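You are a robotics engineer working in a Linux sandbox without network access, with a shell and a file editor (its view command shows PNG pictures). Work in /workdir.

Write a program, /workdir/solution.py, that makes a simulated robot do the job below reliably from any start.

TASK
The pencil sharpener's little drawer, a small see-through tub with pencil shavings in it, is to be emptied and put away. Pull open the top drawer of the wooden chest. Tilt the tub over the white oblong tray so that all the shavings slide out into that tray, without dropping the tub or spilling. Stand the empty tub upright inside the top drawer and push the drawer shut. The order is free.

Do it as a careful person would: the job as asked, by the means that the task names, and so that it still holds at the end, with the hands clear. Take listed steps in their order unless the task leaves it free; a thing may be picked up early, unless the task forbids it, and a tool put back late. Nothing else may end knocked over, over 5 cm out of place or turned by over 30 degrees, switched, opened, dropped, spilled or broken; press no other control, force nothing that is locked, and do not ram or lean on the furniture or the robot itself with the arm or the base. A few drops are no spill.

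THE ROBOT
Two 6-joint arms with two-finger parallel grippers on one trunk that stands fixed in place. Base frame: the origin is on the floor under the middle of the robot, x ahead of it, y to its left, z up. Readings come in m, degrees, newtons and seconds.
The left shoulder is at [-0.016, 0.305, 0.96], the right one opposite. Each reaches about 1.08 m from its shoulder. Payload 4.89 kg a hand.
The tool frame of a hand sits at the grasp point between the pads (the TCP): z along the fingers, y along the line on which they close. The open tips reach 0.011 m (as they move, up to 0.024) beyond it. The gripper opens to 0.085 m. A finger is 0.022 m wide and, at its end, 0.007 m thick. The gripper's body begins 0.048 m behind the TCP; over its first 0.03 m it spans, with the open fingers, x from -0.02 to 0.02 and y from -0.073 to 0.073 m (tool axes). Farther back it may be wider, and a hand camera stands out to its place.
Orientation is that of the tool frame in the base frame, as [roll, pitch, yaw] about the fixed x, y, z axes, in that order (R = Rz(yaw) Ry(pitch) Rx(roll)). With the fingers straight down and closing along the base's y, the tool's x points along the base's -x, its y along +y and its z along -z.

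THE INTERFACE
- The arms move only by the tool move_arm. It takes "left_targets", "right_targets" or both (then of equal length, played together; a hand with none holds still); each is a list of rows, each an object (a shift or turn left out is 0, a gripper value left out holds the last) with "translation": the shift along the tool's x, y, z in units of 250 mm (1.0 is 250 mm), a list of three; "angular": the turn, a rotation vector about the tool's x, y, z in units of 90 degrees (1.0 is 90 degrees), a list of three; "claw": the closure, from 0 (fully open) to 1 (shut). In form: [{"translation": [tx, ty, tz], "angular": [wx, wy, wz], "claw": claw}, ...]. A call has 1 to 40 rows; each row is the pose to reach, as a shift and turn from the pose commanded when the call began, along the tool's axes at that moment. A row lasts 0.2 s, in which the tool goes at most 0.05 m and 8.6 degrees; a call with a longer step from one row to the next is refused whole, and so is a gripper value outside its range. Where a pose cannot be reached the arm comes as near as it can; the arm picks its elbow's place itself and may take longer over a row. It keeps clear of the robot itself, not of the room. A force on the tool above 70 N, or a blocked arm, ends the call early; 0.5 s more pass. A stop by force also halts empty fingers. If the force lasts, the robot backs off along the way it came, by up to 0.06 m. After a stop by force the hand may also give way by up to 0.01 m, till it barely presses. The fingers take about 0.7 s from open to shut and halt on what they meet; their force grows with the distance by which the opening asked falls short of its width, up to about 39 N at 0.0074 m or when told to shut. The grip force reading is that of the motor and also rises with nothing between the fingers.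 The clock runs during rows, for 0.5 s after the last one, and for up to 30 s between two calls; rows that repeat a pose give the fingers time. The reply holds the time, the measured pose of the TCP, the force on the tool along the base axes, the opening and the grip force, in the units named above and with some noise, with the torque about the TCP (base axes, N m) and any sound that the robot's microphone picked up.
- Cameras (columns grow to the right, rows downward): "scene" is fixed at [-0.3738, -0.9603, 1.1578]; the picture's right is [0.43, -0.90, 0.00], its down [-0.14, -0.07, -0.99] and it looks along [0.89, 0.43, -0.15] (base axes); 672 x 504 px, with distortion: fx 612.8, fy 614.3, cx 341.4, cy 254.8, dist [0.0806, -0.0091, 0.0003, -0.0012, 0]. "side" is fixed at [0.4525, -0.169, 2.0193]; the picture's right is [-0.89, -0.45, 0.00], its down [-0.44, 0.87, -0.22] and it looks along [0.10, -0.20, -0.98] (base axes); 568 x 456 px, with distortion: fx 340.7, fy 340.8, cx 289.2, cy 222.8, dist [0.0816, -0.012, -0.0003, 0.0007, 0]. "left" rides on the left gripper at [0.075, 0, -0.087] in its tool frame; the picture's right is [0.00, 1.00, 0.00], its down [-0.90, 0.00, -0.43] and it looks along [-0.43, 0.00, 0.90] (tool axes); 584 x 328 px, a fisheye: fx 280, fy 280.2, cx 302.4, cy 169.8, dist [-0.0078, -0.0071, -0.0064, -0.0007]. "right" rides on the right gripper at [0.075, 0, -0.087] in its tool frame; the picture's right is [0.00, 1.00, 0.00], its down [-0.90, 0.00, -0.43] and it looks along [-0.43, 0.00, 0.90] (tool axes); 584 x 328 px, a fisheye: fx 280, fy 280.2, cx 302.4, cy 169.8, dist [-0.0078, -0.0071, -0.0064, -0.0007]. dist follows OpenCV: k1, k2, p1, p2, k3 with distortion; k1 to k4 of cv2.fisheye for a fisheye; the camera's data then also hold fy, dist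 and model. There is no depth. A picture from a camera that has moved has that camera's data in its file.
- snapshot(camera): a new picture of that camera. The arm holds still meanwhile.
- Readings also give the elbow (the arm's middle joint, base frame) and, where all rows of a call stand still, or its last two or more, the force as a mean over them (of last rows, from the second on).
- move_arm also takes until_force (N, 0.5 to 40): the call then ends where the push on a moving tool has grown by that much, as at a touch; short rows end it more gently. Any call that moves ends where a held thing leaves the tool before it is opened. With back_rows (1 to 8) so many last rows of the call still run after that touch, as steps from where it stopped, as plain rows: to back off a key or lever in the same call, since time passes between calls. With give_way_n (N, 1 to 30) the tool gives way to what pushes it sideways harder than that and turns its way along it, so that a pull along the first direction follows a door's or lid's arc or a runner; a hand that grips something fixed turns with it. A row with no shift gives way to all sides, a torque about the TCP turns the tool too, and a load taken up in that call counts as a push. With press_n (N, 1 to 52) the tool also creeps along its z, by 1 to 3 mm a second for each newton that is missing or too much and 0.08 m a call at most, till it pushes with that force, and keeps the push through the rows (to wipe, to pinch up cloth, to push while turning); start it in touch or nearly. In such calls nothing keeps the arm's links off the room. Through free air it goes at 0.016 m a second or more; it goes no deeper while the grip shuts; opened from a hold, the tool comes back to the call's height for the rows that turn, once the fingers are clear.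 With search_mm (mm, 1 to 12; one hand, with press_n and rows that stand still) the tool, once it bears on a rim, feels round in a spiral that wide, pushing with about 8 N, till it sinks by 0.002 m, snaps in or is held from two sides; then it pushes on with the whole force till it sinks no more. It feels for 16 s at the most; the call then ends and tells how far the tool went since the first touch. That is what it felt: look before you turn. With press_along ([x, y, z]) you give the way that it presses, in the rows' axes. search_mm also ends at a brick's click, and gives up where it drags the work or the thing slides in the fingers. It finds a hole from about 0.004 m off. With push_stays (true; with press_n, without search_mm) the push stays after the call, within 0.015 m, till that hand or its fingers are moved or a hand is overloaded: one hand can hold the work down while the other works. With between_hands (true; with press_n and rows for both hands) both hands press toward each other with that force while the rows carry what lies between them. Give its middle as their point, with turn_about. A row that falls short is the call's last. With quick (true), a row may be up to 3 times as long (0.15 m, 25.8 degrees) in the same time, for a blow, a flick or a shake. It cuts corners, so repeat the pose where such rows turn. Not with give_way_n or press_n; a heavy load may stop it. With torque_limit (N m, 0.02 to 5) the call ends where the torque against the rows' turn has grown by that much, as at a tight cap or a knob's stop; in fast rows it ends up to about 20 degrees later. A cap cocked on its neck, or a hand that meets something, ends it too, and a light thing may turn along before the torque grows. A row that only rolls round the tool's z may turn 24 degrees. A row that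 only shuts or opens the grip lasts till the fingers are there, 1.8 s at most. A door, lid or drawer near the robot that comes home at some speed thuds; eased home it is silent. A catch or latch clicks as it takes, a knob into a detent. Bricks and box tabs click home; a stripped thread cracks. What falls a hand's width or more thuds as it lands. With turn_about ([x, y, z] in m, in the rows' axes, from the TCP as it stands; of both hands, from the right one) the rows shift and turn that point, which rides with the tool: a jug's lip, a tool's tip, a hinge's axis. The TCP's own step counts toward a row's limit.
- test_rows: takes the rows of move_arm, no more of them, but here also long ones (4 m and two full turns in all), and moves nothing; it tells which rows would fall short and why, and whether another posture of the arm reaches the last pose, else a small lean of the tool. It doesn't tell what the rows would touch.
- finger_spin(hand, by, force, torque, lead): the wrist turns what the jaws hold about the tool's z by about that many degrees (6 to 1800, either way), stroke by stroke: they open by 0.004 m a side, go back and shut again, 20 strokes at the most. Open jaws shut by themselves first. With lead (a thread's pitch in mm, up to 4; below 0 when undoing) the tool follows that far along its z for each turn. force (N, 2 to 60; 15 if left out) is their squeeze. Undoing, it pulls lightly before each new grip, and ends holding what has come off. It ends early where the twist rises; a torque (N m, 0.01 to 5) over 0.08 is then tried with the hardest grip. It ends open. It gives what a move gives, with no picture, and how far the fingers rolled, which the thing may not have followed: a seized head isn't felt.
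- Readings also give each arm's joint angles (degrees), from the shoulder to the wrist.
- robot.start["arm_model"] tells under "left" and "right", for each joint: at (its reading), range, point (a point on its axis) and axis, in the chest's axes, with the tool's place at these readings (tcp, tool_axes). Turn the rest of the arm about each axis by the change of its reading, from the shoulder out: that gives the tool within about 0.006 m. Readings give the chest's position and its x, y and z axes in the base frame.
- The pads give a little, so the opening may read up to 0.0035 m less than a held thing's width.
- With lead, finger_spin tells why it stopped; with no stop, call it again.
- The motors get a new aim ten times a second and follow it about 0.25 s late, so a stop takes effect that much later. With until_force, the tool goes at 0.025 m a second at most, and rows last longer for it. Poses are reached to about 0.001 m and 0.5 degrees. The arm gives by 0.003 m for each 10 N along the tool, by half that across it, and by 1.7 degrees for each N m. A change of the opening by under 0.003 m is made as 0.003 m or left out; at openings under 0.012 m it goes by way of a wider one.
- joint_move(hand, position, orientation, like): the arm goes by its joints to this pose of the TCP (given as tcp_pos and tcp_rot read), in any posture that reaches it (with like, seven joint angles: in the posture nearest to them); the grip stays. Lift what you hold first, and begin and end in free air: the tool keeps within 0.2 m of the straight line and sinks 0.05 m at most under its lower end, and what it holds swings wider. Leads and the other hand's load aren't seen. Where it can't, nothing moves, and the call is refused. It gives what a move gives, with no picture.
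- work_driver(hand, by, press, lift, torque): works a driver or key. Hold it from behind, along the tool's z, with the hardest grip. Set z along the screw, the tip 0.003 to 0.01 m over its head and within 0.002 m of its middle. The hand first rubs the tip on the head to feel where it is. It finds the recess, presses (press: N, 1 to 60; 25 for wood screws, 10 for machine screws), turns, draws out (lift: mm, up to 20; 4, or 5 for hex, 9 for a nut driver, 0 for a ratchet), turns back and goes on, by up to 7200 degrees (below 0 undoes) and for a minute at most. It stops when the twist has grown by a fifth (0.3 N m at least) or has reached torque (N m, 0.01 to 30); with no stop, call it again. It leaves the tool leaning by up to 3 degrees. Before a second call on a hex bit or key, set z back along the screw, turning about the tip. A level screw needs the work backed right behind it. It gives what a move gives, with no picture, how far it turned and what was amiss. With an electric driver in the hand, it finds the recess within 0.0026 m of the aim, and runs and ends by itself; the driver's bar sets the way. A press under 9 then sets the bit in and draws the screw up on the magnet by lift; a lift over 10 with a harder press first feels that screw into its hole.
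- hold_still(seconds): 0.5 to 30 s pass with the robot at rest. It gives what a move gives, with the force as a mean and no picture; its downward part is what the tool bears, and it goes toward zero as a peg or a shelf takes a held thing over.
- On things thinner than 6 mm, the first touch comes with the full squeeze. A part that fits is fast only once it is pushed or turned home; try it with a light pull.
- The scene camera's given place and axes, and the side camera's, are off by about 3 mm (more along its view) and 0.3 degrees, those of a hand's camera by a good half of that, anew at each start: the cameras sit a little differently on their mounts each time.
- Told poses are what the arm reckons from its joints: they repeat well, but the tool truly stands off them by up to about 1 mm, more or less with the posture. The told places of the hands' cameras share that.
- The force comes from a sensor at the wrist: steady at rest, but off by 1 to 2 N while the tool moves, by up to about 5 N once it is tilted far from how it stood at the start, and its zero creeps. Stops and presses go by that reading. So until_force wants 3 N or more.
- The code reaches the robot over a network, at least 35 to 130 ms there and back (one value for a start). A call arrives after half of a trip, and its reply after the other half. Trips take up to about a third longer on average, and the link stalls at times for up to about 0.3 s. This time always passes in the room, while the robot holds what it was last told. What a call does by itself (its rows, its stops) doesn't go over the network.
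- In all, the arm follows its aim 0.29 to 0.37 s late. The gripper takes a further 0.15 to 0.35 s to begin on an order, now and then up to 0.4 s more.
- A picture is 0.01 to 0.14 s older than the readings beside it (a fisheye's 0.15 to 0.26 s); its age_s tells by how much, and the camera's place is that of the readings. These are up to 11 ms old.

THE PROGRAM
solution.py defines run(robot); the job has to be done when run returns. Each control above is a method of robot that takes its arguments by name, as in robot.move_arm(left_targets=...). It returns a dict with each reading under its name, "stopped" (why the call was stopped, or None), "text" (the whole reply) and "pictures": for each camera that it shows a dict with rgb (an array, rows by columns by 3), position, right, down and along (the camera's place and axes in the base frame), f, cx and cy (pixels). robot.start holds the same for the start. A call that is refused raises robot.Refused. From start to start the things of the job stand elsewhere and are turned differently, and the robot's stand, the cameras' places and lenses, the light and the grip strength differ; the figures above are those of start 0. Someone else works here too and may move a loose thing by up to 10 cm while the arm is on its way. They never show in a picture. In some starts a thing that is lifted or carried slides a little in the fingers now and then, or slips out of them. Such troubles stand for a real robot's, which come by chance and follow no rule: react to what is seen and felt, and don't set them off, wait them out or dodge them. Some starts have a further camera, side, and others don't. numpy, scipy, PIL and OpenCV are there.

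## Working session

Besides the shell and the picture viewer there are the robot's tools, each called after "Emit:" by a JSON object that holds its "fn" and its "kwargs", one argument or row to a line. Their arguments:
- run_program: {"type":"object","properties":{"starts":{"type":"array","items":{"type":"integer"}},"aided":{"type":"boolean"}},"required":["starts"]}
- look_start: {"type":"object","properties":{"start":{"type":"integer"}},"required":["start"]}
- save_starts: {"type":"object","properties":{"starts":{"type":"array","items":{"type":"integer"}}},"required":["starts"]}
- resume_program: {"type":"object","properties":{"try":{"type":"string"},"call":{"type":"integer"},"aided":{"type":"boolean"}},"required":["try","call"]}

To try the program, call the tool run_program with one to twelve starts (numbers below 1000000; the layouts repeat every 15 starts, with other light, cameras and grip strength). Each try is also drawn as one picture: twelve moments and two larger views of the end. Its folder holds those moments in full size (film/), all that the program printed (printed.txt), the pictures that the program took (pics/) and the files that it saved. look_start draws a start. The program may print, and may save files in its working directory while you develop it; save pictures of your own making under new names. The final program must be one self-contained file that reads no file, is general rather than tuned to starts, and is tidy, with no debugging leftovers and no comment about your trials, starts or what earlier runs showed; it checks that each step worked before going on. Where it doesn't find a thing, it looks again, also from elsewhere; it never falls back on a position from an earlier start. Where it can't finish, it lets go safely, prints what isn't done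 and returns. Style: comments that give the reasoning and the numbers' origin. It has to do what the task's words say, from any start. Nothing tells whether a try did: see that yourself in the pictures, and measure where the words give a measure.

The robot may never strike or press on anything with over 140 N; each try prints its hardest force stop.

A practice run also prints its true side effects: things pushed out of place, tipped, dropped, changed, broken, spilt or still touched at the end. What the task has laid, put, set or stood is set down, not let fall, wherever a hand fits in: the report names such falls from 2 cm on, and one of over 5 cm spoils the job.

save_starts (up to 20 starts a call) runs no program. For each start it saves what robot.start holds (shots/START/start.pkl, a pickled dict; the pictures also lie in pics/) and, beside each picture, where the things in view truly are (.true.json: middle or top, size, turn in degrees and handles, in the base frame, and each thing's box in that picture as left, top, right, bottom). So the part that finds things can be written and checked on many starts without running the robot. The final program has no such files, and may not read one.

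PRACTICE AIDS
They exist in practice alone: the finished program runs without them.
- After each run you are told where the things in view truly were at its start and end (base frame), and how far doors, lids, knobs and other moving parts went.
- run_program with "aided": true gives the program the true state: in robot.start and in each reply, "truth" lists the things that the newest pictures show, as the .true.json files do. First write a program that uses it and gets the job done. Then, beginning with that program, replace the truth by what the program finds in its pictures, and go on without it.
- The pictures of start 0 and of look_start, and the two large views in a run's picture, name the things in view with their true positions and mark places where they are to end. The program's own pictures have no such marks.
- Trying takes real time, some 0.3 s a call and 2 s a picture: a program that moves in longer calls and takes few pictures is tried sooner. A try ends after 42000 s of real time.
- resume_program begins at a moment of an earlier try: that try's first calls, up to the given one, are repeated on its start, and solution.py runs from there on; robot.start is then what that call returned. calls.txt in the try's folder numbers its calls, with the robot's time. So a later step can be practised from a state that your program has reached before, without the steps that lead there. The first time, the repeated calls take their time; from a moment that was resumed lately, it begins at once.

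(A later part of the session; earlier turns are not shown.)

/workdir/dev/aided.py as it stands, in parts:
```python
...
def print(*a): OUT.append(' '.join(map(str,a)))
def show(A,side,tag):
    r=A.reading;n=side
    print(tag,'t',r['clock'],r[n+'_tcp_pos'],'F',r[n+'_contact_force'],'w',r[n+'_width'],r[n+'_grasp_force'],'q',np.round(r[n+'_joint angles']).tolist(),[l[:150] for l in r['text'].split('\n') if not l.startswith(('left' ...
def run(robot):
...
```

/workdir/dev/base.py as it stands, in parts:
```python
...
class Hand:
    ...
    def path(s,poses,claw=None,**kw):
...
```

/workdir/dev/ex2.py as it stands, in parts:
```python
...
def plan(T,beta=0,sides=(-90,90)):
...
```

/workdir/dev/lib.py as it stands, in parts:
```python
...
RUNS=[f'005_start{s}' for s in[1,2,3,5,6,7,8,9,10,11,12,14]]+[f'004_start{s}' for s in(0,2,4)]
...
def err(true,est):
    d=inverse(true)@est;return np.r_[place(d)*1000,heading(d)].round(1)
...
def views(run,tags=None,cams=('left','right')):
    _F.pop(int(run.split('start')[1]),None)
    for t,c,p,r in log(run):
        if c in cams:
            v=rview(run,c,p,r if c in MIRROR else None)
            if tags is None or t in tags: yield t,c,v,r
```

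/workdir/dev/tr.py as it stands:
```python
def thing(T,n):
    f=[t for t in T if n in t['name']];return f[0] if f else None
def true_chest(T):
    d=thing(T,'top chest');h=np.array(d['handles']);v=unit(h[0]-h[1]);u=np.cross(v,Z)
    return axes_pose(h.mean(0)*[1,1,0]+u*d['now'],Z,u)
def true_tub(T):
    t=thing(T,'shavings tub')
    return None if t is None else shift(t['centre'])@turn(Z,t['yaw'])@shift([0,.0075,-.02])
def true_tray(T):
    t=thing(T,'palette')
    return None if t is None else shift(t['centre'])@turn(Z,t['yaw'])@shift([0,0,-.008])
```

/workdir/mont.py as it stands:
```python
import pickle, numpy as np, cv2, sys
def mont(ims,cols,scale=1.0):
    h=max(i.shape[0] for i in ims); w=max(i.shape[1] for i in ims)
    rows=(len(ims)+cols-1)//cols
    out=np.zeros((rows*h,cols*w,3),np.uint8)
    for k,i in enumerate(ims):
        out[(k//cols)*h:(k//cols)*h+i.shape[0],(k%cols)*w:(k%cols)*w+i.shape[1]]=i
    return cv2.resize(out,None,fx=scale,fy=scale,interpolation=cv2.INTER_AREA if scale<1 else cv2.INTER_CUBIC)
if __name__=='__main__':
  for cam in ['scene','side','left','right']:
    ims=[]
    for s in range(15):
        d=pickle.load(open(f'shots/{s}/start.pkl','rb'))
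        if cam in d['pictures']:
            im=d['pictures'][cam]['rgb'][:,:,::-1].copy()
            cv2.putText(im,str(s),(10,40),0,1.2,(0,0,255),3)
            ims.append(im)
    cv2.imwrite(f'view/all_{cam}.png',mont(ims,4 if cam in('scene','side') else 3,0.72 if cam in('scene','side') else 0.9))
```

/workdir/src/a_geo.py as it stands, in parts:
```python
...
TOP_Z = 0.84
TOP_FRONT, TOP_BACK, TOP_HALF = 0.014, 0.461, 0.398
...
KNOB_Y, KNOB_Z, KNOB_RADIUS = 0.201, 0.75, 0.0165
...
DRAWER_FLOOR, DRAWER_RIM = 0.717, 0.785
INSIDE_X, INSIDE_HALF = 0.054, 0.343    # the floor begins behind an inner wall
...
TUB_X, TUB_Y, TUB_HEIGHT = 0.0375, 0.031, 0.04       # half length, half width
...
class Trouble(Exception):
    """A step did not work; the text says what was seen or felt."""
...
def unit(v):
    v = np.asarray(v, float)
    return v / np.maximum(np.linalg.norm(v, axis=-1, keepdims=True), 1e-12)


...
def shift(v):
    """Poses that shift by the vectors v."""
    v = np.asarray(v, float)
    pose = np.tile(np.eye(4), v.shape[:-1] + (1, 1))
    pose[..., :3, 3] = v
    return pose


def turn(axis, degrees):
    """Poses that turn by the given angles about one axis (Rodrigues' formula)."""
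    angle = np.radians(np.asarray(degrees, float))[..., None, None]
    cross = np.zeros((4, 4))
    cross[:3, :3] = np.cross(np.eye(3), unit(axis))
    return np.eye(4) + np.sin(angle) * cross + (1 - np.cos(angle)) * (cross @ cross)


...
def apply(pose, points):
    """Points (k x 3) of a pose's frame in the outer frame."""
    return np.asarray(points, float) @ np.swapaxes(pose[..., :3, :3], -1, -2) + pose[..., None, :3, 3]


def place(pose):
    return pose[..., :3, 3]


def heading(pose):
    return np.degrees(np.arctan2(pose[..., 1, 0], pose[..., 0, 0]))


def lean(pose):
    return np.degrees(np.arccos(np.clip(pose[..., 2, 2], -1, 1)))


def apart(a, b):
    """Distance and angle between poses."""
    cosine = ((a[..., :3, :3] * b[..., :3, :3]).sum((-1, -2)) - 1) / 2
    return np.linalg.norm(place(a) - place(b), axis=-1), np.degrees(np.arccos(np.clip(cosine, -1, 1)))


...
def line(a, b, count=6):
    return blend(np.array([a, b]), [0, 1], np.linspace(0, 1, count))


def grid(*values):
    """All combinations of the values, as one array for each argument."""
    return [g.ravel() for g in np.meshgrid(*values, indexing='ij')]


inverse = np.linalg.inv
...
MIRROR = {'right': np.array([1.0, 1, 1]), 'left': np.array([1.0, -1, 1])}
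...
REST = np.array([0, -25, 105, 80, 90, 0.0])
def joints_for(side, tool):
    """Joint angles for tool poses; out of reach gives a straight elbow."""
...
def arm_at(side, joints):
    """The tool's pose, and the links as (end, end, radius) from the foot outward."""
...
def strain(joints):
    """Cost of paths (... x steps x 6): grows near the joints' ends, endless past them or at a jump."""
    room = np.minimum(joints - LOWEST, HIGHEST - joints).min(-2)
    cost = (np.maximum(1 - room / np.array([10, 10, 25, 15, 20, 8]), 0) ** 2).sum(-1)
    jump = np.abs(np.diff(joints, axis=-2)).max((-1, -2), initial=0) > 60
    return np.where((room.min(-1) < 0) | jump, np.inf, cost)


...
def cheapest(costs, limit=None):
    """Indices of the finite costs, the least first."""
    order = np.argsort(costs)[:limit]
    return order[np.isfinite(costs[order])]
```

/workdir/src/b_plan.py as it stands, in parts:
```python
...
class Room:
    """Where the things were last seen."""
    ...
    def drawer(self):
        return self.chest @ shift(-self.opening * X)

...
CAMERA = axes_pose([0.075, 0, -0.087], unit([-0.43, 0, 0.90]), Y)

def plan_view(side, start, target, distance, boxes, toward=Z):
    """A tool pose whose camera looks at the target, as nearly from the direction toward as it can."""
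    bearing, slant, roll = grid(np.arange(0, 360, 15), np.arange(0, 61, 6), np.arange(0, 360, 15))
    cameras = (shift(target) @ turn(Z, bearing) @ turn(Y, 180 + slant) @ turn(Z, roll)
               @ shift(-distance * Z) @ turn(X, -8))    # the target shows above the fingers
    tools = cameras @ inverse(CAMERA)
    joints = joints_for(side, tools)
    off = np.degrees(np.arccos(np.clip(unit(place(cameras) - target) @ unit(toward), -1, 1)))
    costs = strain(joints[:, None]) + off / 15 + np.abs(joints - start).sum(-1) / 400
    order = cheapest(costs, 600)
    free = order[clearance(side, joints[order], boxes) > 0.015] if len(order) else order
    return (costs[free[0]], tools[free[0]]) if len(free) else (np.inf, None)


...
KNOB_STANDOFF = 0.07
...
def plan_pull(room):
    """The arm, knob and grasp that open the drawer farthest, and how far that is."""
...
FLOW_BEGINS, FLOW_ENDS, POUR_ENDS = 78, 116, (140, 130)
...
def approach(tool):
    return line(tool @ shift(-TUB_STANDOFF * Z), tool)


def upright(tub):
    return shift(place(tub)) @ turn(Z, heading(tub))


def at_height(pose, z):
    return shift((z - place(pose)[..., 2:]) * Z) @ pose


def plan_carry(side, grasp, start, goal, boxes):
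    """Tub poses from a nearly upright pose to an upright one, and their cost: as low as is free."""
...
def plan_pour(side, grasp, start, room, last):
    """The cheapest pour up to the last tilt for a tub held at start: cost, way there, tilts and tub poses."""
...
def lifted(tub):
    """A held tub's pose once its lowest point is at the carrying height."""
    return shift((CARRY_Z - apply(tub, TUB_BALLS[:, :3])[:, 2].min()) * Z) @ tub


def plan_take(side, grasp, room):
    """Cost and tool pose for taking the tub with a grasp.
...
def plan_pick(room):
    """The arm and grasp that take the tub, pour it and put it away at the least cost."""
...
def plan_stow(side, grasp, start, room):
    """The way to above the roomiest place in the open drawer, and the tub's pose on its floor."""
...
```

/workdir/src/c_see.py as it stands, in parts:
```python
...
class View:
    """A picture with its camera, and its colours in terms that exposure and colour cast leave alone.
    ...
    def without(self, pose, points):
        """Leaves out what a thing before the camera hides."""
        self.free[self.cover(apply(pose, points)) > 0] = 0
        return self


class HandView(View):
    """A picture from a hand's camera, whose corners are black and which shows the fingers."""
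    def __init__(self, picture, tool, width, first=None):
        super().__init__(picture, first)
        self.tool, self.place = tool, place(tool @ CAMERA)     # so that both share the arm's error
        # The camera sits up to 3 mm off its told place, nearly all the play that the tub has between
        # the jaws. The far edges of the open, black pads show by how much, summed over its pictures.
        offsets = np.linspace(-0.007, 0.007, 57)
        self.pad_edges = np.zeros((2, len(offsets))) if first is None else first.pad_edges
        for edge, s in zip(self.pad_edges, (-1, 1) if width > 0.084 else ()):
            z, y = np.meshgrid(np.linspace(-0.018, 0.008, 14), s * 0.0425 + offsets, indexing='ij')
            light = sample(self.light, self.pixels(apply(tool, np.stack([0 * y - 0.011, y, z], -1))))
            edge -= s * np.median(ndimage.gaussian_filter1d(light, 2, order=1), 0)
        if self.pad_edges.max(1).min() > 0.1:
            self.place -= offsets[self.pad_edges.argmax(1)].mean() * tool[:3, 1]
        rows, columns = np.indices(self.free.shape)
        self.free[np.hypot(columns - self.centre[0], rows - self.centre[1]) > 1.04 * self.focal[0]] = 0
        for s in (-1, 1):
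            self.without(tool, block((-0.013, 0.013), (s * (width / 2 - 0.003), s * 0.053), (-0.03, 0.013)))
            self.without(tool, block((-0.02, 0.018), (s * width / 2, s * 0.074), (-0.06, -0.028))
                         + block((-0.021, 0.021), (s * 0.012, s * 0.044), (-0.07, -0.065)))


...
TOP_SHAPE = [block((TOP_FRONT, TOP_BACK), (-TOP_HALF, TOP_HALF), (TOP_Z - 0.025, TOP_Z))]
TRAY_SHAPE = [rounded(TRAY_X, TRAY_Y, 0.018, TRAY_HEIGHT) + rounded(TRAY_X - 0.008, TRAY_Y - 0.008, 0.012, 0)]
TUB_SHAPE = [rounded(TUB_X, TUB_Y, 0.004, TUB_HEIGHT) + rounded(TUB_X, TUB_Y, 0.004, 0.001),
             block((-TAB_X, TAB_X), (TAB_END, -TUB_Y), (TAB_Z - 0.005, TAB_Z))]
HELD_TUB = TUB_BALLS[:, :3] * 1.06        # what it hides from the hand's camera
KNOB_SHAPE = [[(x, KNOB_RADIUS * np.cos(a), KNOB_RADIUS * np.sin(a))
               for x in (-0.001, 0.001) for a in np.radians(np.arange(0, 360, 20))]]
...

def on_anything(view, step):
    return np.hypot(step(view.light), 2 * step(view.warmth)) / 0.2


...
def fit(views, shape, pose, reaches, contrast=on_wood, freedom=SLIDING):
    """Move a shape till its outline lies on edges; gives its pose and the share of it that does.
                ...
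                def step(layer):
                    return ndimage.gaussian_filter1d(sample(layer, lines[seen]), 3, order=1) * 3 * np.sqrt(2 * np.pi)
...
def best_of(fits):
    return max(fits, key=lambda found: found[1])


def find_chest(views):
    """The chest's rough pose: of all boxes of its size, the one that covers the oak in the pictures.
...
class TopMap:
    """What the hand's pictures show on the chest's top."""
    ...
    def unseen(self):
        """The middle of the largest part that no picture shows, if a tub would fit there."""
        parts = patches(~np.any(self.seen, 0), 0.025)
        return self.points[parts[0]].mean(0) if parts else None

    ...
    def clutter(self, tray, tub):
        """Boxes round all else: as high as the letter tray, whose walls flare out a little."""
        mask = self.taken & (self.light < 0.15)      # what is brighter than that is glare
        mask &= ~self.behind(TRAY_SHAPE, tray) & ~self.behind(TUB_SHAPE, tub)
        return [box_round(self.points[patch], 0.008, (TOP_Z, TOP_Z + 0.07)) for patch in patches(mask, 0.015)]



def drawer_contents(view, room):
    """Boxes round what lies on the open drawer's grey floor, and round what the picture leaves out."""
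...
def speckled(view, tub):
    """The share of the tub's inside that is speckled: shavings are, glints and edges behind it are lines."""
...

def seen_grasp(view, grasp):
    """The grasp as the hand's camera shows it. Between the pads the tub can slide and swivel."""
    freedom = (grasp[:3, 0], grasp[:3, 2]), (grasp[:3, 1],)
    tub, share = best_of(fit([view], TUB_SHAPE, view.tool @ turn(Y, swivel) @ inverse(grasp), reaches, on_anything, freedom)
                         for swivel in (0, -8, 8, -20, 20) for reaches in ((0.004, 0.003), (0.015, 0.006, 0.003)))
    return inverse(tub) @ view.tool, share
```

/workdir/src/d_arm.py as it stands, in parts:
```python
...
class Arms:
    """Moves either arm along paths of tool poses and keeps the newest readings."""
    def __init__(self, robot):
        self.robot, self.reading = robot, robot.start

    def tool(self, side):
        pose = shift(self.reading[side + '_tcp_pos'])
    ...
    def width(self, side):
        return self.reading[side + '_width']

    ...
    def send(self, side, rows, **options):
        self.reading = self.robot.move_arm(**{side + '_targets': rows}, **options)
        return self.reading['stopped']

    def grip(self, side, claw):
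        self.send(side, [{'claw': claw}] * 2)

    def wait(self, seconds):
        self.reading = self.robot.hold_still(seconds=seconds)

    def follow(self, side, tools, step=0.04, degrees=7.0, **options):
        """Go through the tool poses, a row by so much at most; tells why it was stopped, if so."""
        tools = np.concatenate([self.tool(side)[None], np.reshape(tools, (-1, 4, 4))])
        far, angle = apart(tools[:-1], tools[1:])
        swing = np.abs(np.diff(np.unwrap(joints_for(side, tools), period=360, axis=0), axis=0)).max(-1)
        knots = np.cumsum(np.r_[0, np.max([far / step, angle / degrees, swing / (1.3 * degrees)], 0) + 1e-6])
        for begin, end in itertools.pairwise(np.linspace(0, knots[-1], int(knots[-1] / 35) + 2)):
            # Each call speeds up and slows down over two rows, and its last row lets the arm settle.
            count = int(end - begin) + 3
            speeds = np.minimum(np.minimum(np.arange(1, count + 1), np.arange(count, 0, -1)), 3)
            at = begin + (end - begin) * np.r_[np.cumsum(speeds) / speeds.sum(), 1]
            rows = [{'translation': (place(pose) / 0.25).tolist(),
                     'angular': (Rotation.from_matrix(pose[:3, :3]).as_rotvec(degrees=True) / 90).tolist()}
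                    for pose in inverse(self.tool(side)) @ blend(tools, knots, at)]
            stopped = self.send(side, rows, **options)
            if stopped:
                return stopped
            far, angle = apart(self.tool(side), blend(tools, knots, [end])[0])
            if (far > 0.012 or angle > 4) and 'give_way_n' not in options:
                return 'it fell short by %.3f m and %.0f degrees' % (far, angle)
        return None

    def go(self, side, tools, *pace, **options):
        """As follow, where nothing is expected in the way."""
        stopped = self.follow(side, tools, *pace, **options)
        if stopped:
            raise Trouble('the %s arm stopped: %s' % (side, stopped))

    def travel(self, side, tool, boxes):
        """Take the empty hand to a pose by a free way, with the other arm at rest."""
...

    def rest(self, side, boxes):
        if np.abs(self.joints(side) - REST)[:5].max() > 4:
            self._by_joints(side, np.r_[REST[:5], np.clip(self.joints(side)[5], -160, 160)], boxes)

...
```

View /workdir/view/b.png

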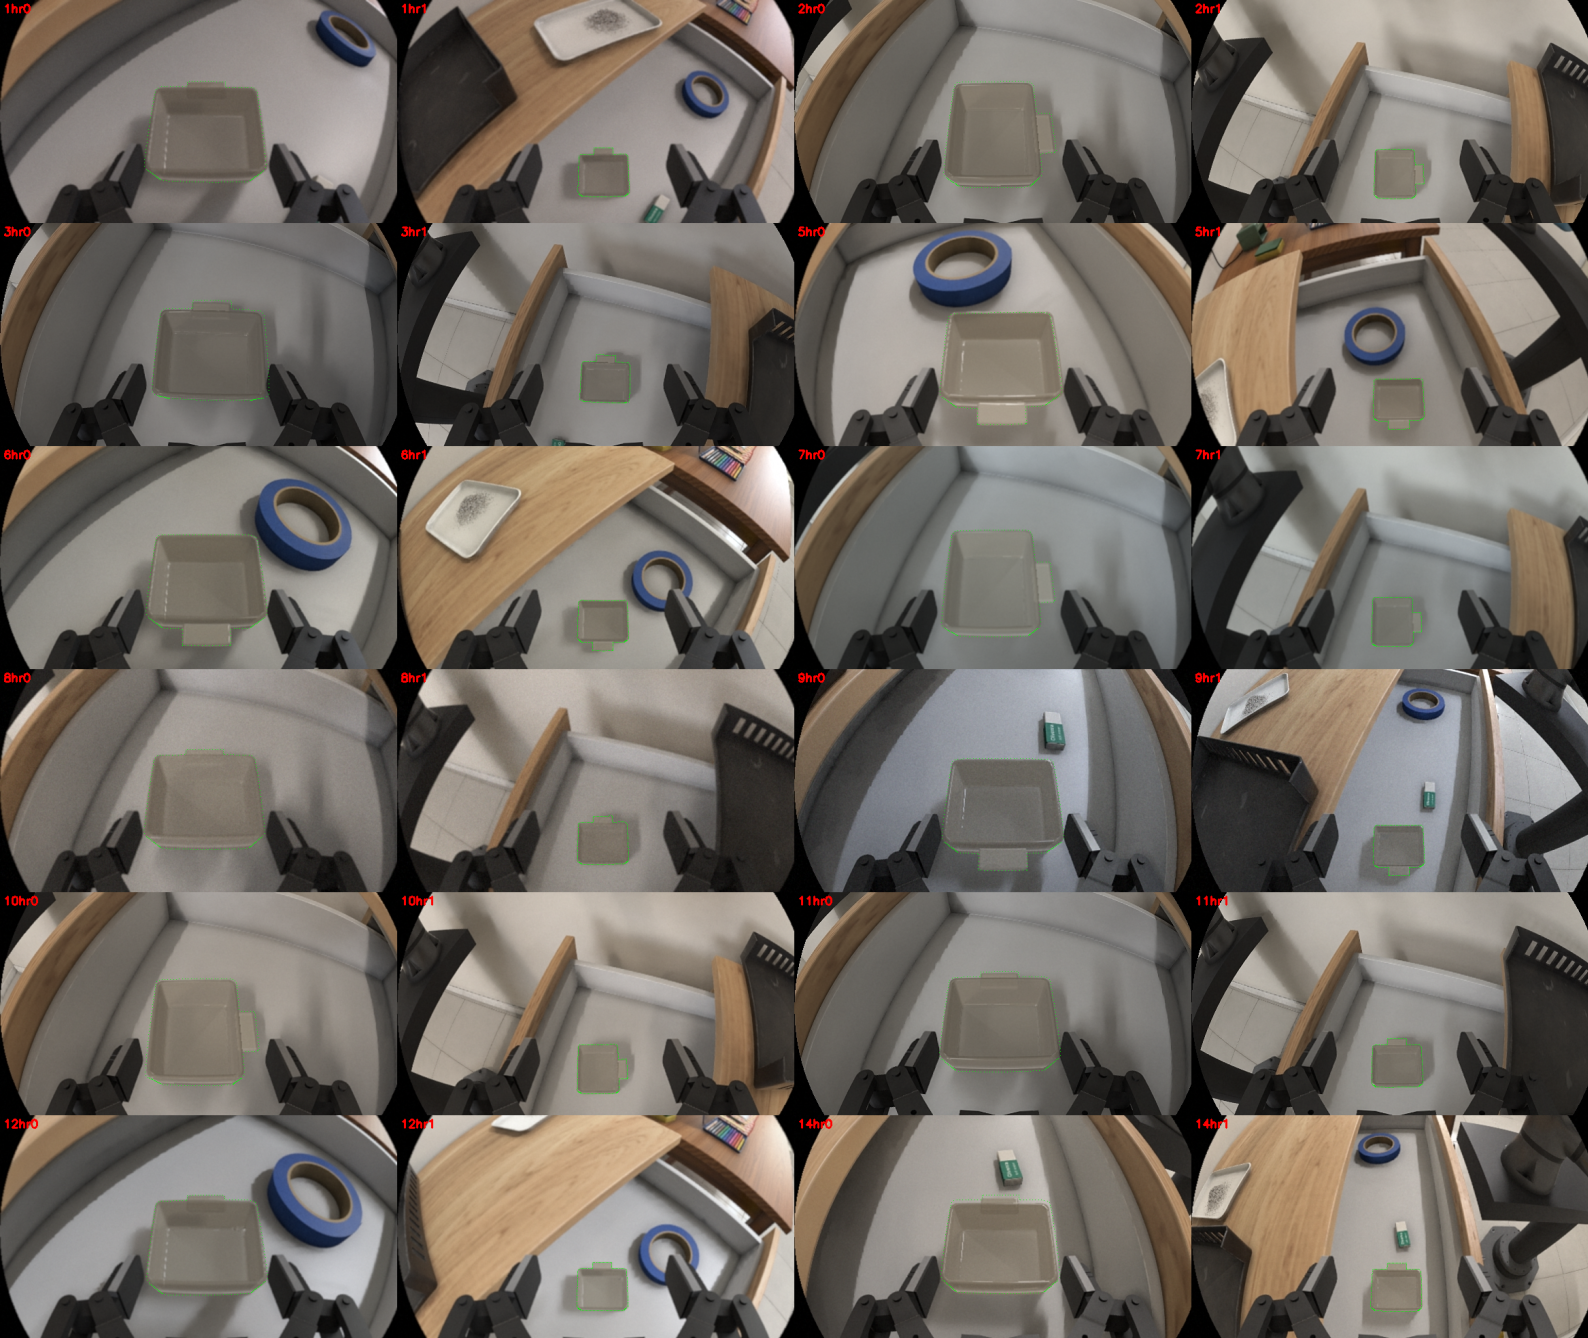

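```bash
cd /workdir && sed -i 's/self.taken \& (self.light > -0.35), 0.5)/self.taken \& (self.light > -0.6), 0.5)/' src/c_see.py && cat > dev/t.py <<'EOF'
import sys;sys.path.insert(0,'/workdir/dev')
from lib import *
CS={'wood':on_wood,'any':on_anything,
 'warm':lambda v,s:np.abs(s(v.warmth))/.1,
 'mix':lambda v,s:np.hypot(s(v.warmth),.25*s(v.light))/.1,
 'mix2':lambda v,s:(np.hypot(s(v.warmth),.25*s(v.light))/.08)**2,
 'mix3':lambda v,s:(np.hypot(s(v.warmth),.4*s(v.light))/.1)**2}
D={}
for run in RUNS:
    for t,c,v,r in views(run,['pre','hr1','h0','h1','h2','hb0','hd0','hd1']): D.setdefault(t,[]).append((run,v,r))
for name,C in CS.items():
    rng=np.random.default_rng(0)
    for t in('pre','hr1'):
        A=[];B=[];E=[];F=[]
        for run,v,r in D[t]:
            T=true_tub(r['truth'])
            if T is None: continue
            b,q=fit([v],TUB_SHAPE,T@shift([.004,-.004,0]),(.015,.005,.002),C);A.append(q);E.append(err(T,b))
            F.append(q-max(fit([v],TUB_SHAPE,T@turn(Z,a),(.015,.005,.002),C)[1] for a in(90,180,270)))
            f=[fit([v],TUB_SHAPE,T@turn(Z,rng.uniform(0,360))@shift(rng.uniform(.02,.1)*X)@turn(Z,rng.uniform(0,360)) if k%2 else T@shift([*rng.uniform(-.06,.06,2),0]),(.015,.005,.002),C) for k in range(24)]
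            B.append(max(q for b,q in f if apart(b,T)[0]>.012))
        print(name,t,'true',np.sort(A)[[0,1,len(A)//2]].round(2),'false',np.sort(B)[[len(B)//2,-2,-1]].round(2),'flip margin',np.sort(F)[:3].round(2),np.std(E,0))
    o=[]
    G={run:inverse(true_tub(r['truth']))@v.tool for run,v,r in D['h0']}
    for t in('h0','h1','h2','hb0','hd0','hd1'):
        for run,v,r in D[t]:
            if run not in G: continue
            g=G[run];S=g@shift([rng.uniform(-.008,.008),0,rng.uniform(-.008,.008)])@turn(Y,rng.uniform(-12,12))
            import lib;lib.on_anything=C
            g2,q=seen_grasp(v,S);o.append((*apart(inverse(g2),inverse(g)),q))
    o=np.array(o);print('   held',len(o),'bad',(o[:,1]>7).sum(),'median',np.median(o,0),'qmin',np.sort(o[:,2])[:3])
EOF
python3 dev/t.py
```

```text
wood pre true [0.43 0.43 0.55] false [0.17 0.29 0.31] flip margin [0.08 0.08 0.09] [1.109 0.879 0.    0.234]
wood hr1 true [0.01 0.02 0.02] false [0.13 0.27 0.33] flip margin [-0.04 -0.02 -0.02] [16.65  12.034  0.     9.356]
   held 84 bad 38 median [0.01  5.029 0.251] qmin [0.019 0.024 0.029]
any pre true [0.73 0.74 0.8 ] false [0.42 0.53 0.73] flip margin [0.1  0.1  0.11] [1.085 0.856 0.    0.261]
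any hr1 true [0.48 0.54 0.62] false [0.37 0.82 0.83] flip margin [0.06 0.07 0.07] [1.168 1.384 0.    0.754]
   held 84 bad 9 median [0.003 1.529 0.839] qmin [0.533 0.683 0.688]
warm pre true [0.54 0.59 0.78] false [0.32 0.45 0.46] flip margin [0.09 0.1  0.11] [1.201 0.925 0.    0.654]
warm hr1 true [0.37 0.38 0.45] false [0.23 0.76 0.77] flip margin [0.05 0.06 0.07] [1.31  1.38  0.    0.601]
   held 84 bad 5 median [0.003 1.141 0.642] qmin [0.404 0.492 0.496]
mix pre true [0.64 0.65 0.78] false [0.36 0.5  0.6 ] flip margin [0.1  0.11 0.11] [1.089 0.878 0.    0.25 ]
mix hr1 true [0.4  0.44 0.52] false [0.29 0.82 0.82] flip margin [0.06 0.07 0.07] [1.289 1.423 0.    0.64 ]
   held 84 bad 7 median [0.003 1.475 0.742] qmin [0.473 0.583 0.585]
mix2 pre true [0.68 0.7  0.9 ] false [0.37 0.5  0.67] flip margin [0.13 0.14 0.14] [1.049 0.856 0.    0.269]
mix2 hr1 true [0.3  0.36 0.52] false [0.27 0.81 0.83] flip margin [0.06 0.06 0.06] [1.268 1.392 0.    0.812]
   held 84 bad 6 median [0.003 1.646 0.809] qmin [0.45  0.593 0.626]
mix3 pre true [0.63 0.67 0.81] false [0.33 0.49 0.69] flip margin [0.1  0.11 0.12] [1.071 0.844 0.    0.257]
mix3 hr1 true [0.26 0.34 0.49] false [0.31 0.81 0.83] flip margin [0.04 0.04 0.05] [1.246 1.344 0.    0.762]
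   held 84 bad 7 median [0.003 1.87  0.8  ] qmin [0.377 0.549 0.579]
```

```bash
cd /workdir && python3 - <<'EOF'
p='src/c_see.py';s=open(p).read()
s=s.replace('''def on_anything(view, step):
    return np.hypot(step(view.light), 2 * step(view.warmth)) / 0.2
''','''def of_tub(view, step):
    """The smoky tub has a warmth of 0.2, between the oak's and that of all that is grey or white."""
    return np.abs(step(view.warmth)) / 0.1


def on_grey(view, step):
    return np.maximum(-step(view.warmth), 0) / 0.08
''')
a=s.index("def seen_grasp(")
s=s[:a]+'''def seen_grasp(view, grasp):
    """The grasp as the hand's camera shows it. Between the pads the tub can slide and swivel."""
    def fitted(swivel, reaches):
        tub, share = fit([view], TUB_SHAPE, view.tool @ turn(Y, swivel) @ inverse(grasp), reaches, of_tub,
                         ((grasp[:3, 0], grasp[:3, 2]), (grasp[:3, 1],)))
        # The fingers hide half the outline, so a large swivel has to fit clearly better.
        return inverse(tub) @ view.tool, share - 0.004 * apart(tub @ grasp, view.tool)[1]

    return best_of(fitted(swivel, reaches) for swivel in (0, -8, 8, -20, 20)
                   for reaches in ((0.004, 0.003), (0.015, 0.006, 0.003)))
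'''
open(p,'w').write(s)
p='src/b_plan.py';s=open(p).read()
a=s.index("def plan_view(");b=s.index("    order = cheapest(costs, 600)")
s=s[:a]+'''def plan_view(side, start, points, distance, boxes, toward):
    """Cost and tool pose for a picture of the points, as nearly from the direction toward as can be."""
    target = np.mean(points, 0)
    bearing, slant, roll = grid(np.arange(0, 360, 15), np.arange(0, 61, 6), np.arange(0, 360, 15))
    cameras = (shift(target) @ turn(Z, bearing) @ turn(Y, 180 + slant) @ turn(Z, roll)
               @ shift(-distance * Z) @ turn(X, -10))   # the target shows above the fingers
    tools = cameras @ inverse(CAMERA)
    joints = joints_for(side, tools)
    off = np.degrees(np.arccos(np.clip(unit(place(cameras) - target) @ unit(toward), -1, 1)))
    # The picture is wide above the fingertips and narrow between them.
    across, down = np.degrees(np.arcsin(unit(apply(inverse(cameras), points))[..., :2])).transpose(2, 0, 1)
    missed = (np.abs(down) > 29) | (np.abs(across) > np.where(down < 5, 48, 17))
    costs = strain(joints[:, None]) + off / 15 + 5 * missed.mean(-1) + np.abs(joints - start).sum(-1) / 400
'''+s[b:]
open(p,'w').write(s)
EOF
cat > src/e_job.py <<'EOF'

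# ------------------------------------------------------------------- the job
class Slipped(Trouble):
    """The tub is no longer between the jaws."""


def spread(frame, xs, ys, z):
    """Points all over a level oblong."""
    return apply(frame, np.column_stack(grid(np.linspace(*xs, 6), np.linspace(*ys, 6), [z])))


class Job:
    def __init__(self, robot):
        self.arms = Arms(robot)
        self.first = {}
        for camera, picture in robot.start['pictures'].items():
            self.first[camera] = self.look(camera, picture)
        self.room = None
        self.pull = self.knob = None        # the plan for the drawer, and where its knob showed when shut
        self.side = self.grasp = None       # the arm that holds the tub, and how
        self.sighted = None                 # that grasp as its camera last showed it
        self.emptied = self.stowed = self.shut = False

    # ---- looking
    def look(self, camera, picture=None):
        picture = picture or self.arms.picture(camera)
        if camera in MIRROR:
            return HandView(picture, self.arms.tool(camera), self.arms.width(camera), self.first.get(camera))
        return View(picture, self.first.get(camera))

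    def look_at(self, points, distance, toward=Z):
        """A picture of the points by the hand that gets there more easily."""
        arms, boxes, plans = self.arms, self.room.boxes(), []
        for side in MIRROR:
            cost, tool = plan_view(side, arms.joints(side), points, distance, boxes, toward)
            plans.append((cost + 0.7 * arms.resting(side), side, tool))
        cost, side, tool = min(plans, key=lambda plan: plan[0])
        if tool is None:
            raise Trouble('neither hand gets to a place from which to look')
        arms.travel(side, tool, boxes)
        return self.look(side)

    def locate_chest(self):
        """Finds the chest roughly; if the first pictures won't do, the resting hands look round."""
        views = list(self.first.values())
        chest, share = find_chest(views)
        if share < 0.8:
            for side, spin in itertools.product(MIRROR, (-120, 0, 120)):
                self.arms.travel(side, arm_at(side, np.r_[REST[:5], spin])[0], [])
                views.append(self.look(side))
            chest, share = find_chest(views)
        if share < 0.5:
            raise Trouble('no picture shows the chest')
        self.room = Room(chest)

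    def survey(self):
        """Looks down on each half of the top for the tray, the tub and what is in the way."""
        room = self.room
        for toward in ((0, 0, 1), (-0.5, 0, 1), (-0.3, -0.4, 1), (-0.3, 0.4, 1)):
            toward = room.chest[:3, :3] @ toward
            views = [self.look_at(spread(room.chest, (TOP_FRONT, TOP_BACK), ys, TOP_Z), 0.48, toward)
                     for ys in ((-TOP_HALF, 0.06), (-0.2, TOP_HALF))]
            if self.knob is None:
                chest, share = fit(views, TOP_SHAPE, room.chest, (0.05, 0.02, 0.006), of_wood)
                print('DBG top', share, apart(chest, room.chest))
                if share < 0.25:        # half of its outline borders on more oak
                    continue
                room.chest = chest
            top = TopMap(views, room.chest)
            tray, tray_share = top.tray()
            tub, tub_share = top.tub(tray)
            print('DBG survey', tray_share, tub_share, top.unseen())
            if tray_share > 0.45 and tub_share > 0.3:
                room.tray, room.tub, room.clutter = tray, tub, top.clutter(tray, tub)
                return
        raise Trouble('found no tray, or no upright tub, on the chest')

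    # ---- the drawer
    def hold_knob(self):
        arms, room = self.arms, self.room
        side, y, grasp, _ = self.pull
        arms.travel(side, room.drawer() @ grasp @ shift(-KNOB_STANDOFF * Z), room.boxes())
        if self.knob is None:
            knob, share = fit([self.look(side)], KNOB_SHAPE, room.chest @ shift([0, y, KNOB_Z]),
                              (0.02, 0.008, 0.003), freedom=((Y, Z), ()))
            _, aside, height = place(inverse(room.chest) @ knob)
            print('DBG knob', share, aside - y, height - KNOB_Z)
            if share < 0.25 or abs(height - KNOB_Z) > 0.01:
                self.survey()
                return False
            room.chest, self.knob = room.chest @ shift((aside - y) * Y), knob
        tool = room.drawer() @ grasp
        arms.go(side, tool @ shift(-0.03 * Z), 0.02)
        arms.follow(side, tool, 0.01, until_force=8)
        arms.grip(side, 1)
        print('DBG knob grip', arms.width(side), arms.force(side))
        if abs(arms.width(side) - 2 * KNOB_RADIUS) > 0.005:
            self.release_knob()
            return False
        return True

    def release_knob(self):
        """Lets go, and reads from the knob's place in the picture how far the drawer stands open."""
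        arms, room, side = self.arms, self.room, self.pull[0]
        arms.grip(side, 0)
        arms.go(side, arms.tool(side) @ shift(-KNOB_STANDOFF * Z))
        view = self.look(side)
        knob, share = fit([view], KNOB_SHAPE, self.knob @ shift(-room.opening * X),
                          (0.02, 0.008, 0.003), freedom=((Y, Z), ()))
        if share < 0.25:
            raise Trouble('the knob is not where the hand let go of it')
        ray = place(knob) - view.place
        seen = view.place + ray * (self.knob[2, 3] - view.place[2]) / ray[2]
        opening = (place(self.knob) - seen) @ room.chest[:3, 0]
        print('DBG opening felt', room.opening, 'seen', opening, share)
        if abs(opening - room.opening) > 0.006:     # up to that the arm's own reckoning is better
            room.opening = max(opening, 0)

    def slide(self, opening, step, **options):
        side, room = self.pull[0], self.room
        before = self.arms.tool(side)
        stopped = self.arms.follow(side, shift((room.opening - opening) * room.chest[:3, 0]) @ before, step, **options)
        room.opening += (place(before) - place(self.arms.tool(side))) @ room.chest[:3, 0]
        return stopped

    def open_drawer(self):
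        room = self.room
        self.pull = plan_pull(room)
        distance = self.pull[3]
        for _ in range(4):
            if self.hold_knob():
                # Slowly out of the catch; the hand gives way to the runners.
                if not self.slide(min(room.opening + 0.03, distance), 0.01, give_way_n=5):
                    self.slide(distance, 0.015, give_way_n=5)
                self.release_knob()
            if room.opening > distance - 0.015:
                inside = spread(room.drawer(), (INSIDE_X, room.opening), (-INSIDE_HALF, INSIDE_HALF), DRAWER_FLOOR)
                room.contents = drawer_contents(self.look_at(inside, 0.48), room)
                return
        raise Trouble('the drawer came out only %.2f m' % room.opening)

    def shut_drawer(self):
        room = self.room
        for _ in range(4):
            if self.hold_knob():
                # Gently, so that the tub stays upright, and the last bit by feel: into the catch.
                if room.opening < 0.04 or not self.slide(0.03, 0.015, give_way_n=5):
                    for force in (20, 40):
                        self.slide(-0.015, 0.004, until_force=force)
                        print('DBG pushed', room.opening, self.arms.heard)
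                        if 'click' in self.arms.heard:
                            break
                self.release_knob()
            if room.opening < 0.003:
                self.shut = True
                return
        raise Trouble('the drawer stays open by %.3f m' % room.opening)

    # ---- the tub
    def take_tub(self):
        arms, room = self.arms, self.room
        for _ in range(6):
            _, side, grasp = plan_pick(room)
            if side is None:
                raise Trouble('neither arm can both take the tub and tilt it over the tray')
            print('DBG pick', _, side, heading(grasp), lean(grasp))
            arms.travel(side, approach(plan_take(side, grasp, room)[1])[0], room.boxes())
            view = self.look(side)
            tub, share = best_of(fit([view], TUB_SHAPE, room.tub @ turn(Z, angle), (0.015, 0.005, 0.002), of_tub)
                                 for angle in (0, 90, 180, 270))
            far, angle = apart(tub, room.tub)
            print('DBG near', share, far, angle)
            # An outline that only partly lies on the tub scores up to 0.46.
            if share < (0.35 if far < 0.01 and angle < 4 else 0.52):
                self.survey()
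                continue
            room.tub = tub
            tool = plan_take(side, grasp, room)[1]
            if far > 0.02 or angle > 10 or tool is None:
                continue
            arms.go(side, approach(tool)[:2], 0.02)
            stopped = arms.follow(side, tool, 0.01, until_force=6)
            tub, share = fit([self.look(side)], TUB_SHAPE, tub, (0.008, 0.003), of_tub)
            print('DBG at', stopped, share, apart(tub, room.tub))
            if not stopped and share > 0.35 and apart(tub, room.tub)[0] < 0.008:
                arms.grip(side, 1)
                print('DBG grip', arms.width(side), arms.reading[side + '_grasp_force'])
                if 0.071 < arms.width(side) < 0.083:
                    self.side, self.grasp = side, grasp
                    self.sighted = seen_grasp(self.look(side), grasp)[0]
                    self.carry(lifted(self.held()), 0.01)
                    return
                arms.grip(side, 0)
            arms.go(side, approach(tool)[0], 0.02)
            self.survey()
        raise Trouble('got no grip on the tub')

    def held(self):
        return self.arms.tool(self.side) @ inverse(self.grasp)

    def carry(self, tubs, *pace, **options):
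        """Takes the held tub through these poses; tells whether it stopped at a touch that was asked for."""
        stopped = self.arms.follow(self.side, tubs @ self.grasp, *pace, **options)
        if self.arms.width(self.side) < 2 * TUB_Y - 0.005:
            raise Slipped('the tub slipped out of the jaws')
        if stopped and not options:
            raise Trouble('the arm with the tub stopped: ' + stopped)
        return bool(stopped)

    def has_slid(self, view):
        """Whether the tub has moved between the pads; the grasp is then brought up to date."""
        sighted, share = seen_grasp(view, self.sighted)
        far, angle = apart(inverse(sighted), inverse(self.sighted))
        print('DBG held', share, far, angle, self.arms.width(self.side))
        if share < 0.35 or (far < 0.004 and angle < 6):     # within the fit's scatter
            return False
        self.grasp, self.sighted = self.grasp @ inverse(self.sighted) @ sighted, sighted
        return True

    def tray_has_moved(self, view):
        room = self.room
        view.without(self.held(), HELD_TUB)
        tray, share = fit([view], TRAY_SHAPE, room.tray, (0.02, 0.008, 0.004))
        print('DBG tray', share, apart(tray, room.tray))
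        if share < 0.55:
            tray, share = best_of([(tray, share), TopMap([view], room.chest).tray()])
            print('DBG tray search', share, apart(tray, room.tray))
        if share < 0.5:
            self.put_back()
            raise Slipped('lost sight of the tray')
        far, angle = apart(tray, room.tray)
        if far < 0.008 and min(angle, 180 - angle) < 5:
            return False
        room.tray = tray
        return True

    def reach_tray(self):
        """Brings the tub over the tray; gives a pour that suits what the camera shows there."""
        for _ in range(6):
            plans = (plan_pour(self.side, self.grasp, self.held(), self.room, last) for last in POUR_ENDS)
            _, way, tilts, tubs = next((plan for plan in plans if plan[1] is not None), [None] * 4)
            if way is None:
                self.put_back()
                raise Slipped('with this grip the tub cannot be tilted over the tray')
            print('DBG pour', _, tilts[-1])
            self.carry(way, 0.025, 6)
            view = self.look(self.side)
            if not self.has_slid(view) | self.tray_has_moved(view):
                return tilts, tubs
        raise Trouble('the tub or the tray keeps moving')

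    def pour(self):
        for _ in range(3):
            tilts, tubs = self.reach_tray()
            early = tilts <= 60
            self.carry(tubs[early], 0.02, 5)
            self.has_slid(self.look(self.side))
            self.carry(tubs[~early], 0.01, 2.5)     # slowly, so that they trickle
            self.arms.wait(1.5)
            view = self.look(self.side)
            self.has_slid(view)
            left = speckled(view, self.held())
            print('DBG left', left)
            self.emptied = left < 0.025
            self.carry(tubs[::-1], 0.03, 7)
            if self.emptied:
                return
        raise Trouble('shavings stay in the tub')

    def set_down(self, floor):
        """Lowers the tub till it is felt to stand, lets go and lifts the hand out; tells whether it stood."""
        arms, side = self.arms, self.side
        above = self.held()
        self.carry(at_height(above, floor + 0.025), 0.02)
        touched = self.carry(at_height(above, floor - 0.015), 0.004, until_force=4)
        print('DBG touch', touched, self.held()[2, 3] - floor)
        self.room.tub = at_height(upright(above), floor)
        self.grasp = None
        arms.grip(side, 0)
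        arms.go(side, arms.tool(side) @ shift(-0.03 * Z), 0.01)
        arms.go(side, shift((above[2, 3] - floor) * Z) @ arms.tool(side))

    def put_back(self):
        way = plan_carry(self.side, self.grasp, self.held(), lifted(self.room.tub), self.room.boxes(tub=False))[1]
        if way is None:
            raise Trouble('found no way to put the tub back')
        self.carry(way, 0.025, 6)
        self.set_down(TOP_Z)

    def stow(self):
        room = self.room
        for _ in range(4):
            way, tub = plan_stow(self.side, self.grasp, self.held(), room)
            if way is None:
                self.put_back()
                raise Slipped('with this grip the tub does not go into the drawer')
            self.carry(way, 0.03, 7)
            if not self.has_slid(self.look(self.side)):
                break
        self.set_down(DRAWER_FLOOR)
        tub, share = fit([self.look(self.side)], TUB_SHAPE, room.tub, (0.015, 0.006, 0.003), on_grey)
        print('DBG stands', share, apart(tub, room.tub))
        room.tub = None
        self.stowed = True

    def work(self):
        self.locate_chest()
        self.survey()
        self.open_drawer()
        for _ in range(4):
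            try:
                self.take_tub()
                if not self.emptied:
                    self.pour()
                self.stow()
                break
            except Slipped as trouble:
                print('Beginning again with the tub:', trouble)
                self.grasp = None
                self.look(self.side)
                self.arms.grip(self.side, 0)
                self.arms.go(self.side, shift(0.05 * Z) @ self.arms.tool(self.side))
                self.survey()
        else:
            raise Trouble('the tub got away too often')
        self.shut_drawer()
        for side in MIRROR:
            self.arms.rest(side, self.room.boxes())


def run(robot):
    job = Job(robot)
    try:
        job.work()
        print('Done.')
    except (Trouble, robot.Refused) as trouble:
        print('Stopped:', trouble)
EOF
python3 - <<'EOF'
p='/workdir/src/d_arm.py';s=open(p).read()
s=s.replace('''        self.robot, self.reading = robot, robot.start
''','''        self.robot, self.reading = robot, robot.start
        self.heard = ''         # the sounds of the last path
''')
s=s.replace('''        return self.reading['stopped']
''','''        self.heard += ''.join(line for line in self.reading['text'].splitlines() if line.startswith('heard'))
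        return self.reading['stopped']
''')
s=s.replace('''        tools = np.concatenate([self.tool(side)[None]''','''        self.heard = ''
        tools = np.concatenate([self.tool(side)[None]''')
s=s.replace('''    def rest(self, side, boxes):
        if np.abs(self.joints(side) - REST)[:5].max() > 4:
''','''    def resting(self, side):
        return np.abs(self.joints(side) - REST)[:5].max() < 4

    def rest(self, side, boxes):
        if not self.resting(side):
''')
open(p,'w').write(s)
EOF
cat > dev/rec.py <<'EOF'


# ---- DEV RECORDER
import pickle, time, traceback, builtins
LOG=[];OUT=[];_run=run;JOBS=[]
def _f(a):
    if isinstance(a,(float,np.floating)): return '%.3f'%a if abs(a)>.02 else '%.4f'%a
    if isinstance(a,(tuple,list,np.ndarray)) and np.ndim(a)==1: return '('+' '.join(map(_f,a))+')'
    return str(a)
def print(*a):
    t=JOBS[0].arms.reading['clock'] if JOBS else 0
    OUT.append('%.0f '%t+' '.join(map(_f,a)).replace('DBG ',''))
    if not str(a[0]).startswith('DBG'): builtins.print(*a)
_look=Job.look
def look(self,camera,picture=None):
    if not JOBS: JOBS.append(self)
    picture=picture or self.arms.picture(camera)
    st=[f.name for f in traceback.extract_stack()[:-1] if f.name not in('look_at','<listcomp>')]
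    room=getattr(self,'room',None)
    LOG.append((st[-1],camera,dict(picture),{**{k:v for k,v in self.arms.reading.items() if k not in('pictures','arm_model')},'room':dict(vars(room)) if room else None,'grasp':getattr(self,'grasp',None),'sighted':getattr(self,'sighted',None)}))
    return _look(self,camera,picture)
Job.look=look
_send=Arms.send
def send(self,side,rows,**o):
    s=_send(self,side,rows,**o)
    x=[l[:200] for l in self.reading['text'].split('\n') if not l.startswith(('left_','right_','chest','clock')) and 'as much as was asked' not in l]
    if x: print('DBG REPLY',side,self.width(side),str(x))
    return s
Arms.send=send
def run(robot):
    try: _run(robot)
    except Exception: print(traceback.format_exc())
    finally: pickle.dump(LOG,open('log.pkl','wb'));open('out.txt','w').write('\n'.join(OUT)+'\n')
EOF
cat > src/build.sh <<'EOF'
#!/bin/sh
# build.sh dev | final
cd /workdir
if [ "$1" = final ]; then cat src/a_geo.py src/b_plan.py src/c_see.py src/d_arm.py src/e_job.py | grep -v "print('DBG" > solution.py
else cat src/a_geo.py src/b_plan.py src/c_see.py src/d_arm.py src/e_job.py dev/rec.py > solution.py; fi
python3 -c "import solution"
EOF
chmod +x src/build.sh; src/build.sh dev
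```

```text
(no output)
```

Emit:
{"fn": "run_program", "kwargs": {
  "starts": [105,106,107,108]
}}

```text
start 105: the program ran to its end; ended at 129 s after 52 calls; force stops 0; side effects: none; picture: runs/021_start105/film.png
truly, at the start (base frame, m): top chest drawer middle [0.724, -0.582, 0.734], slid to 0.0 (shut 0.0, open 0.343); shavings tub middle [0.523, -0.851, 0.86], turned 163.0 degrees; palette tray middle [0.815, -0.707, 0.848], turned -67.0 degrees
truly, at the end (base frame, m): top chest drawer middle [0.724, -0.582, 0.734], slid to 0.0 (shut 0.0, open 0.343); shavings tub middle [0.679, -0.656, 0.737], turned -180.0 degrees; palette tray middle [0.815, -0.707, 0.848], turned -67.0 degrees
truly, parts that move: top chest drawer slides from 0 (shut) to 343 (open) mm: 0 at the start, 0 to 239.2 on the way, 0 at the end; second chest drawer slides from 0 (shut) to 343 (open) mm: 0 at the start, 0 to 0 on the way, 0 at the end; third chest drawer slides from 0 (shut) to 343 (open) mm: -0 at the start, -0 to -0 on the way, -0 at the end
Done.

start 106: the program ran to its end; ended at 120 s after 45 calls; force stops 0; side effects: none; picture: runs/021_start106/film.png
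truly, at the start (base frame, m): top chest drawer middle [0.923, 0.1, 0.734], slid to 0.0 (shut 0.0, open 0.343); shavings tub middle [0.849, -0.213, 0.86], turned 56.0 degrees; palette tray middle [0.86, 0.0, 0.848], turned 76.0 degrees
truly, at the end (base frame, m): top chest drawer middle [0.623, 0.1, 0.734], slid to 0.2997 (shut 0.0, open 0.343); shavings tub middle [0.673, 0.246, 0.737], turned 60.0 degrees; palette tray middle [0.86, 0.0, 0.848], turned 76.0 degrees; top chest drawer inside top [0.681, 0.1, 0.717], turned -90.0 degrees; masking tape middle [0.641, -0.12, 0.729], turned -90.0 degrees
truly, parts that move: top chest drawer slides from 0 (shut) to 343 (open) mm: 0 at the start, 0 to 299.7 on the way, 299.7 at the end; second chest drawer slides from 0 (shut) to 343 (open) mm: 0 at the start, 0 to 0 on the way, 0 at the end; third chest drawer slides from 0 (shut) to 343 (open) mm: -0 at the start, -0 to -0 on the way, -0 at the end
Stopped: the right arm stopped: it fell short by 0.352 m and 21 degrees

start 107: the program ran to its end; ended at 101 s after 43 calls; force stops 0; side effects: shavings tub is still touched; picture: runs/021_start107/film.png
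truly, at the start (base frame, m): top chest drawer middle [0.923, 0.15, 0.734], slid to 0.0 (shut 0.0, open 0.343); shavings tub middle [1.051, -0.149, 0.86], turned 28.0 degrees; palette tray middle [0.882, 0.118, 0.848], turned 110.0 degrees
truly, at the end (base frame, m): top chest drawer middle [0.624, 0.15, 0.734], slid to 0.2993 (shut 0.0, open 0.343); shavings tub middle [0.614, 0.393, 0.888], turned 106.0 degrees; palette tray middle [0.882, 0.118, 0.848], turned 110.0 degrees; top chest drawer inside top [0.682, 0.15, 0.717], turned -90.0 degrees; eraser middle [0.582, 0.19, 0.723], turned -80.0 degrees; paper tray middle [0.99, 0.431, 0.872], turned -90.0 degrees
truly, parts that move: top chest drawer slides from 0 (shut) to 343 (open) mm: 0 at the start, 0 to 299.3 on the way, 299.3 at the end; second chest drawer slides from 0 (shut) to 343 (open) mm: 0 at the start, 0 to 0 on the way, 0 at the end; third chest drawer slides from 0 (shut) to 343 (open) mm: -0 at the start, -0 to -0 on the way, -0 at the end
Stopped: found no way to put the tub back

start 108: the program ran to its end; ended at 144 s after 54 calls; force stops 0; side effects: none; picture: runs/021_start108/film.png
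truly, at the start (base frame, m): top chest drawer middle [0.923, 0.1, 0.734], slid to 0.0 (shut 0.0, open 0.343); shavings tub middle [1.048, -0.094, 0.86], turned 104.0 degrees; palette tray middle [0.872, -0.201, 0.848], turned -13.0 degrees
truly, at the end (base frame, m): top chest drawer middle [0.923, 0.1, 0.734], slid to -0.0 (shut 0.0, open 0.343); shavings tub middle [0.955, 0.286, 0.737], turned 177.0 degrees; palette tray middle [0.872, -0.201, 0.848], turned -13.0 degrees
truly, parts that move: top chest drawer slides from 0 (shut) to 343 (open) mm: 0 at the start, 0 to 299.5 on the way, -0 at the end; second chest drawer slides from 0 (shut) to 343 (open) mm: 0 at the start, 0 to 0 on the way, 0 at the end; third chest drawer slides from 0 (shut) to 343 (open) mm: -0 at the start, -0 to -0 on the way, -0 at the end; pencil tin lid turns from 0 (shut) to 104 (open) degrees: 104 at the start, 104 to 104 on the way, 104 at the end
Done.
```

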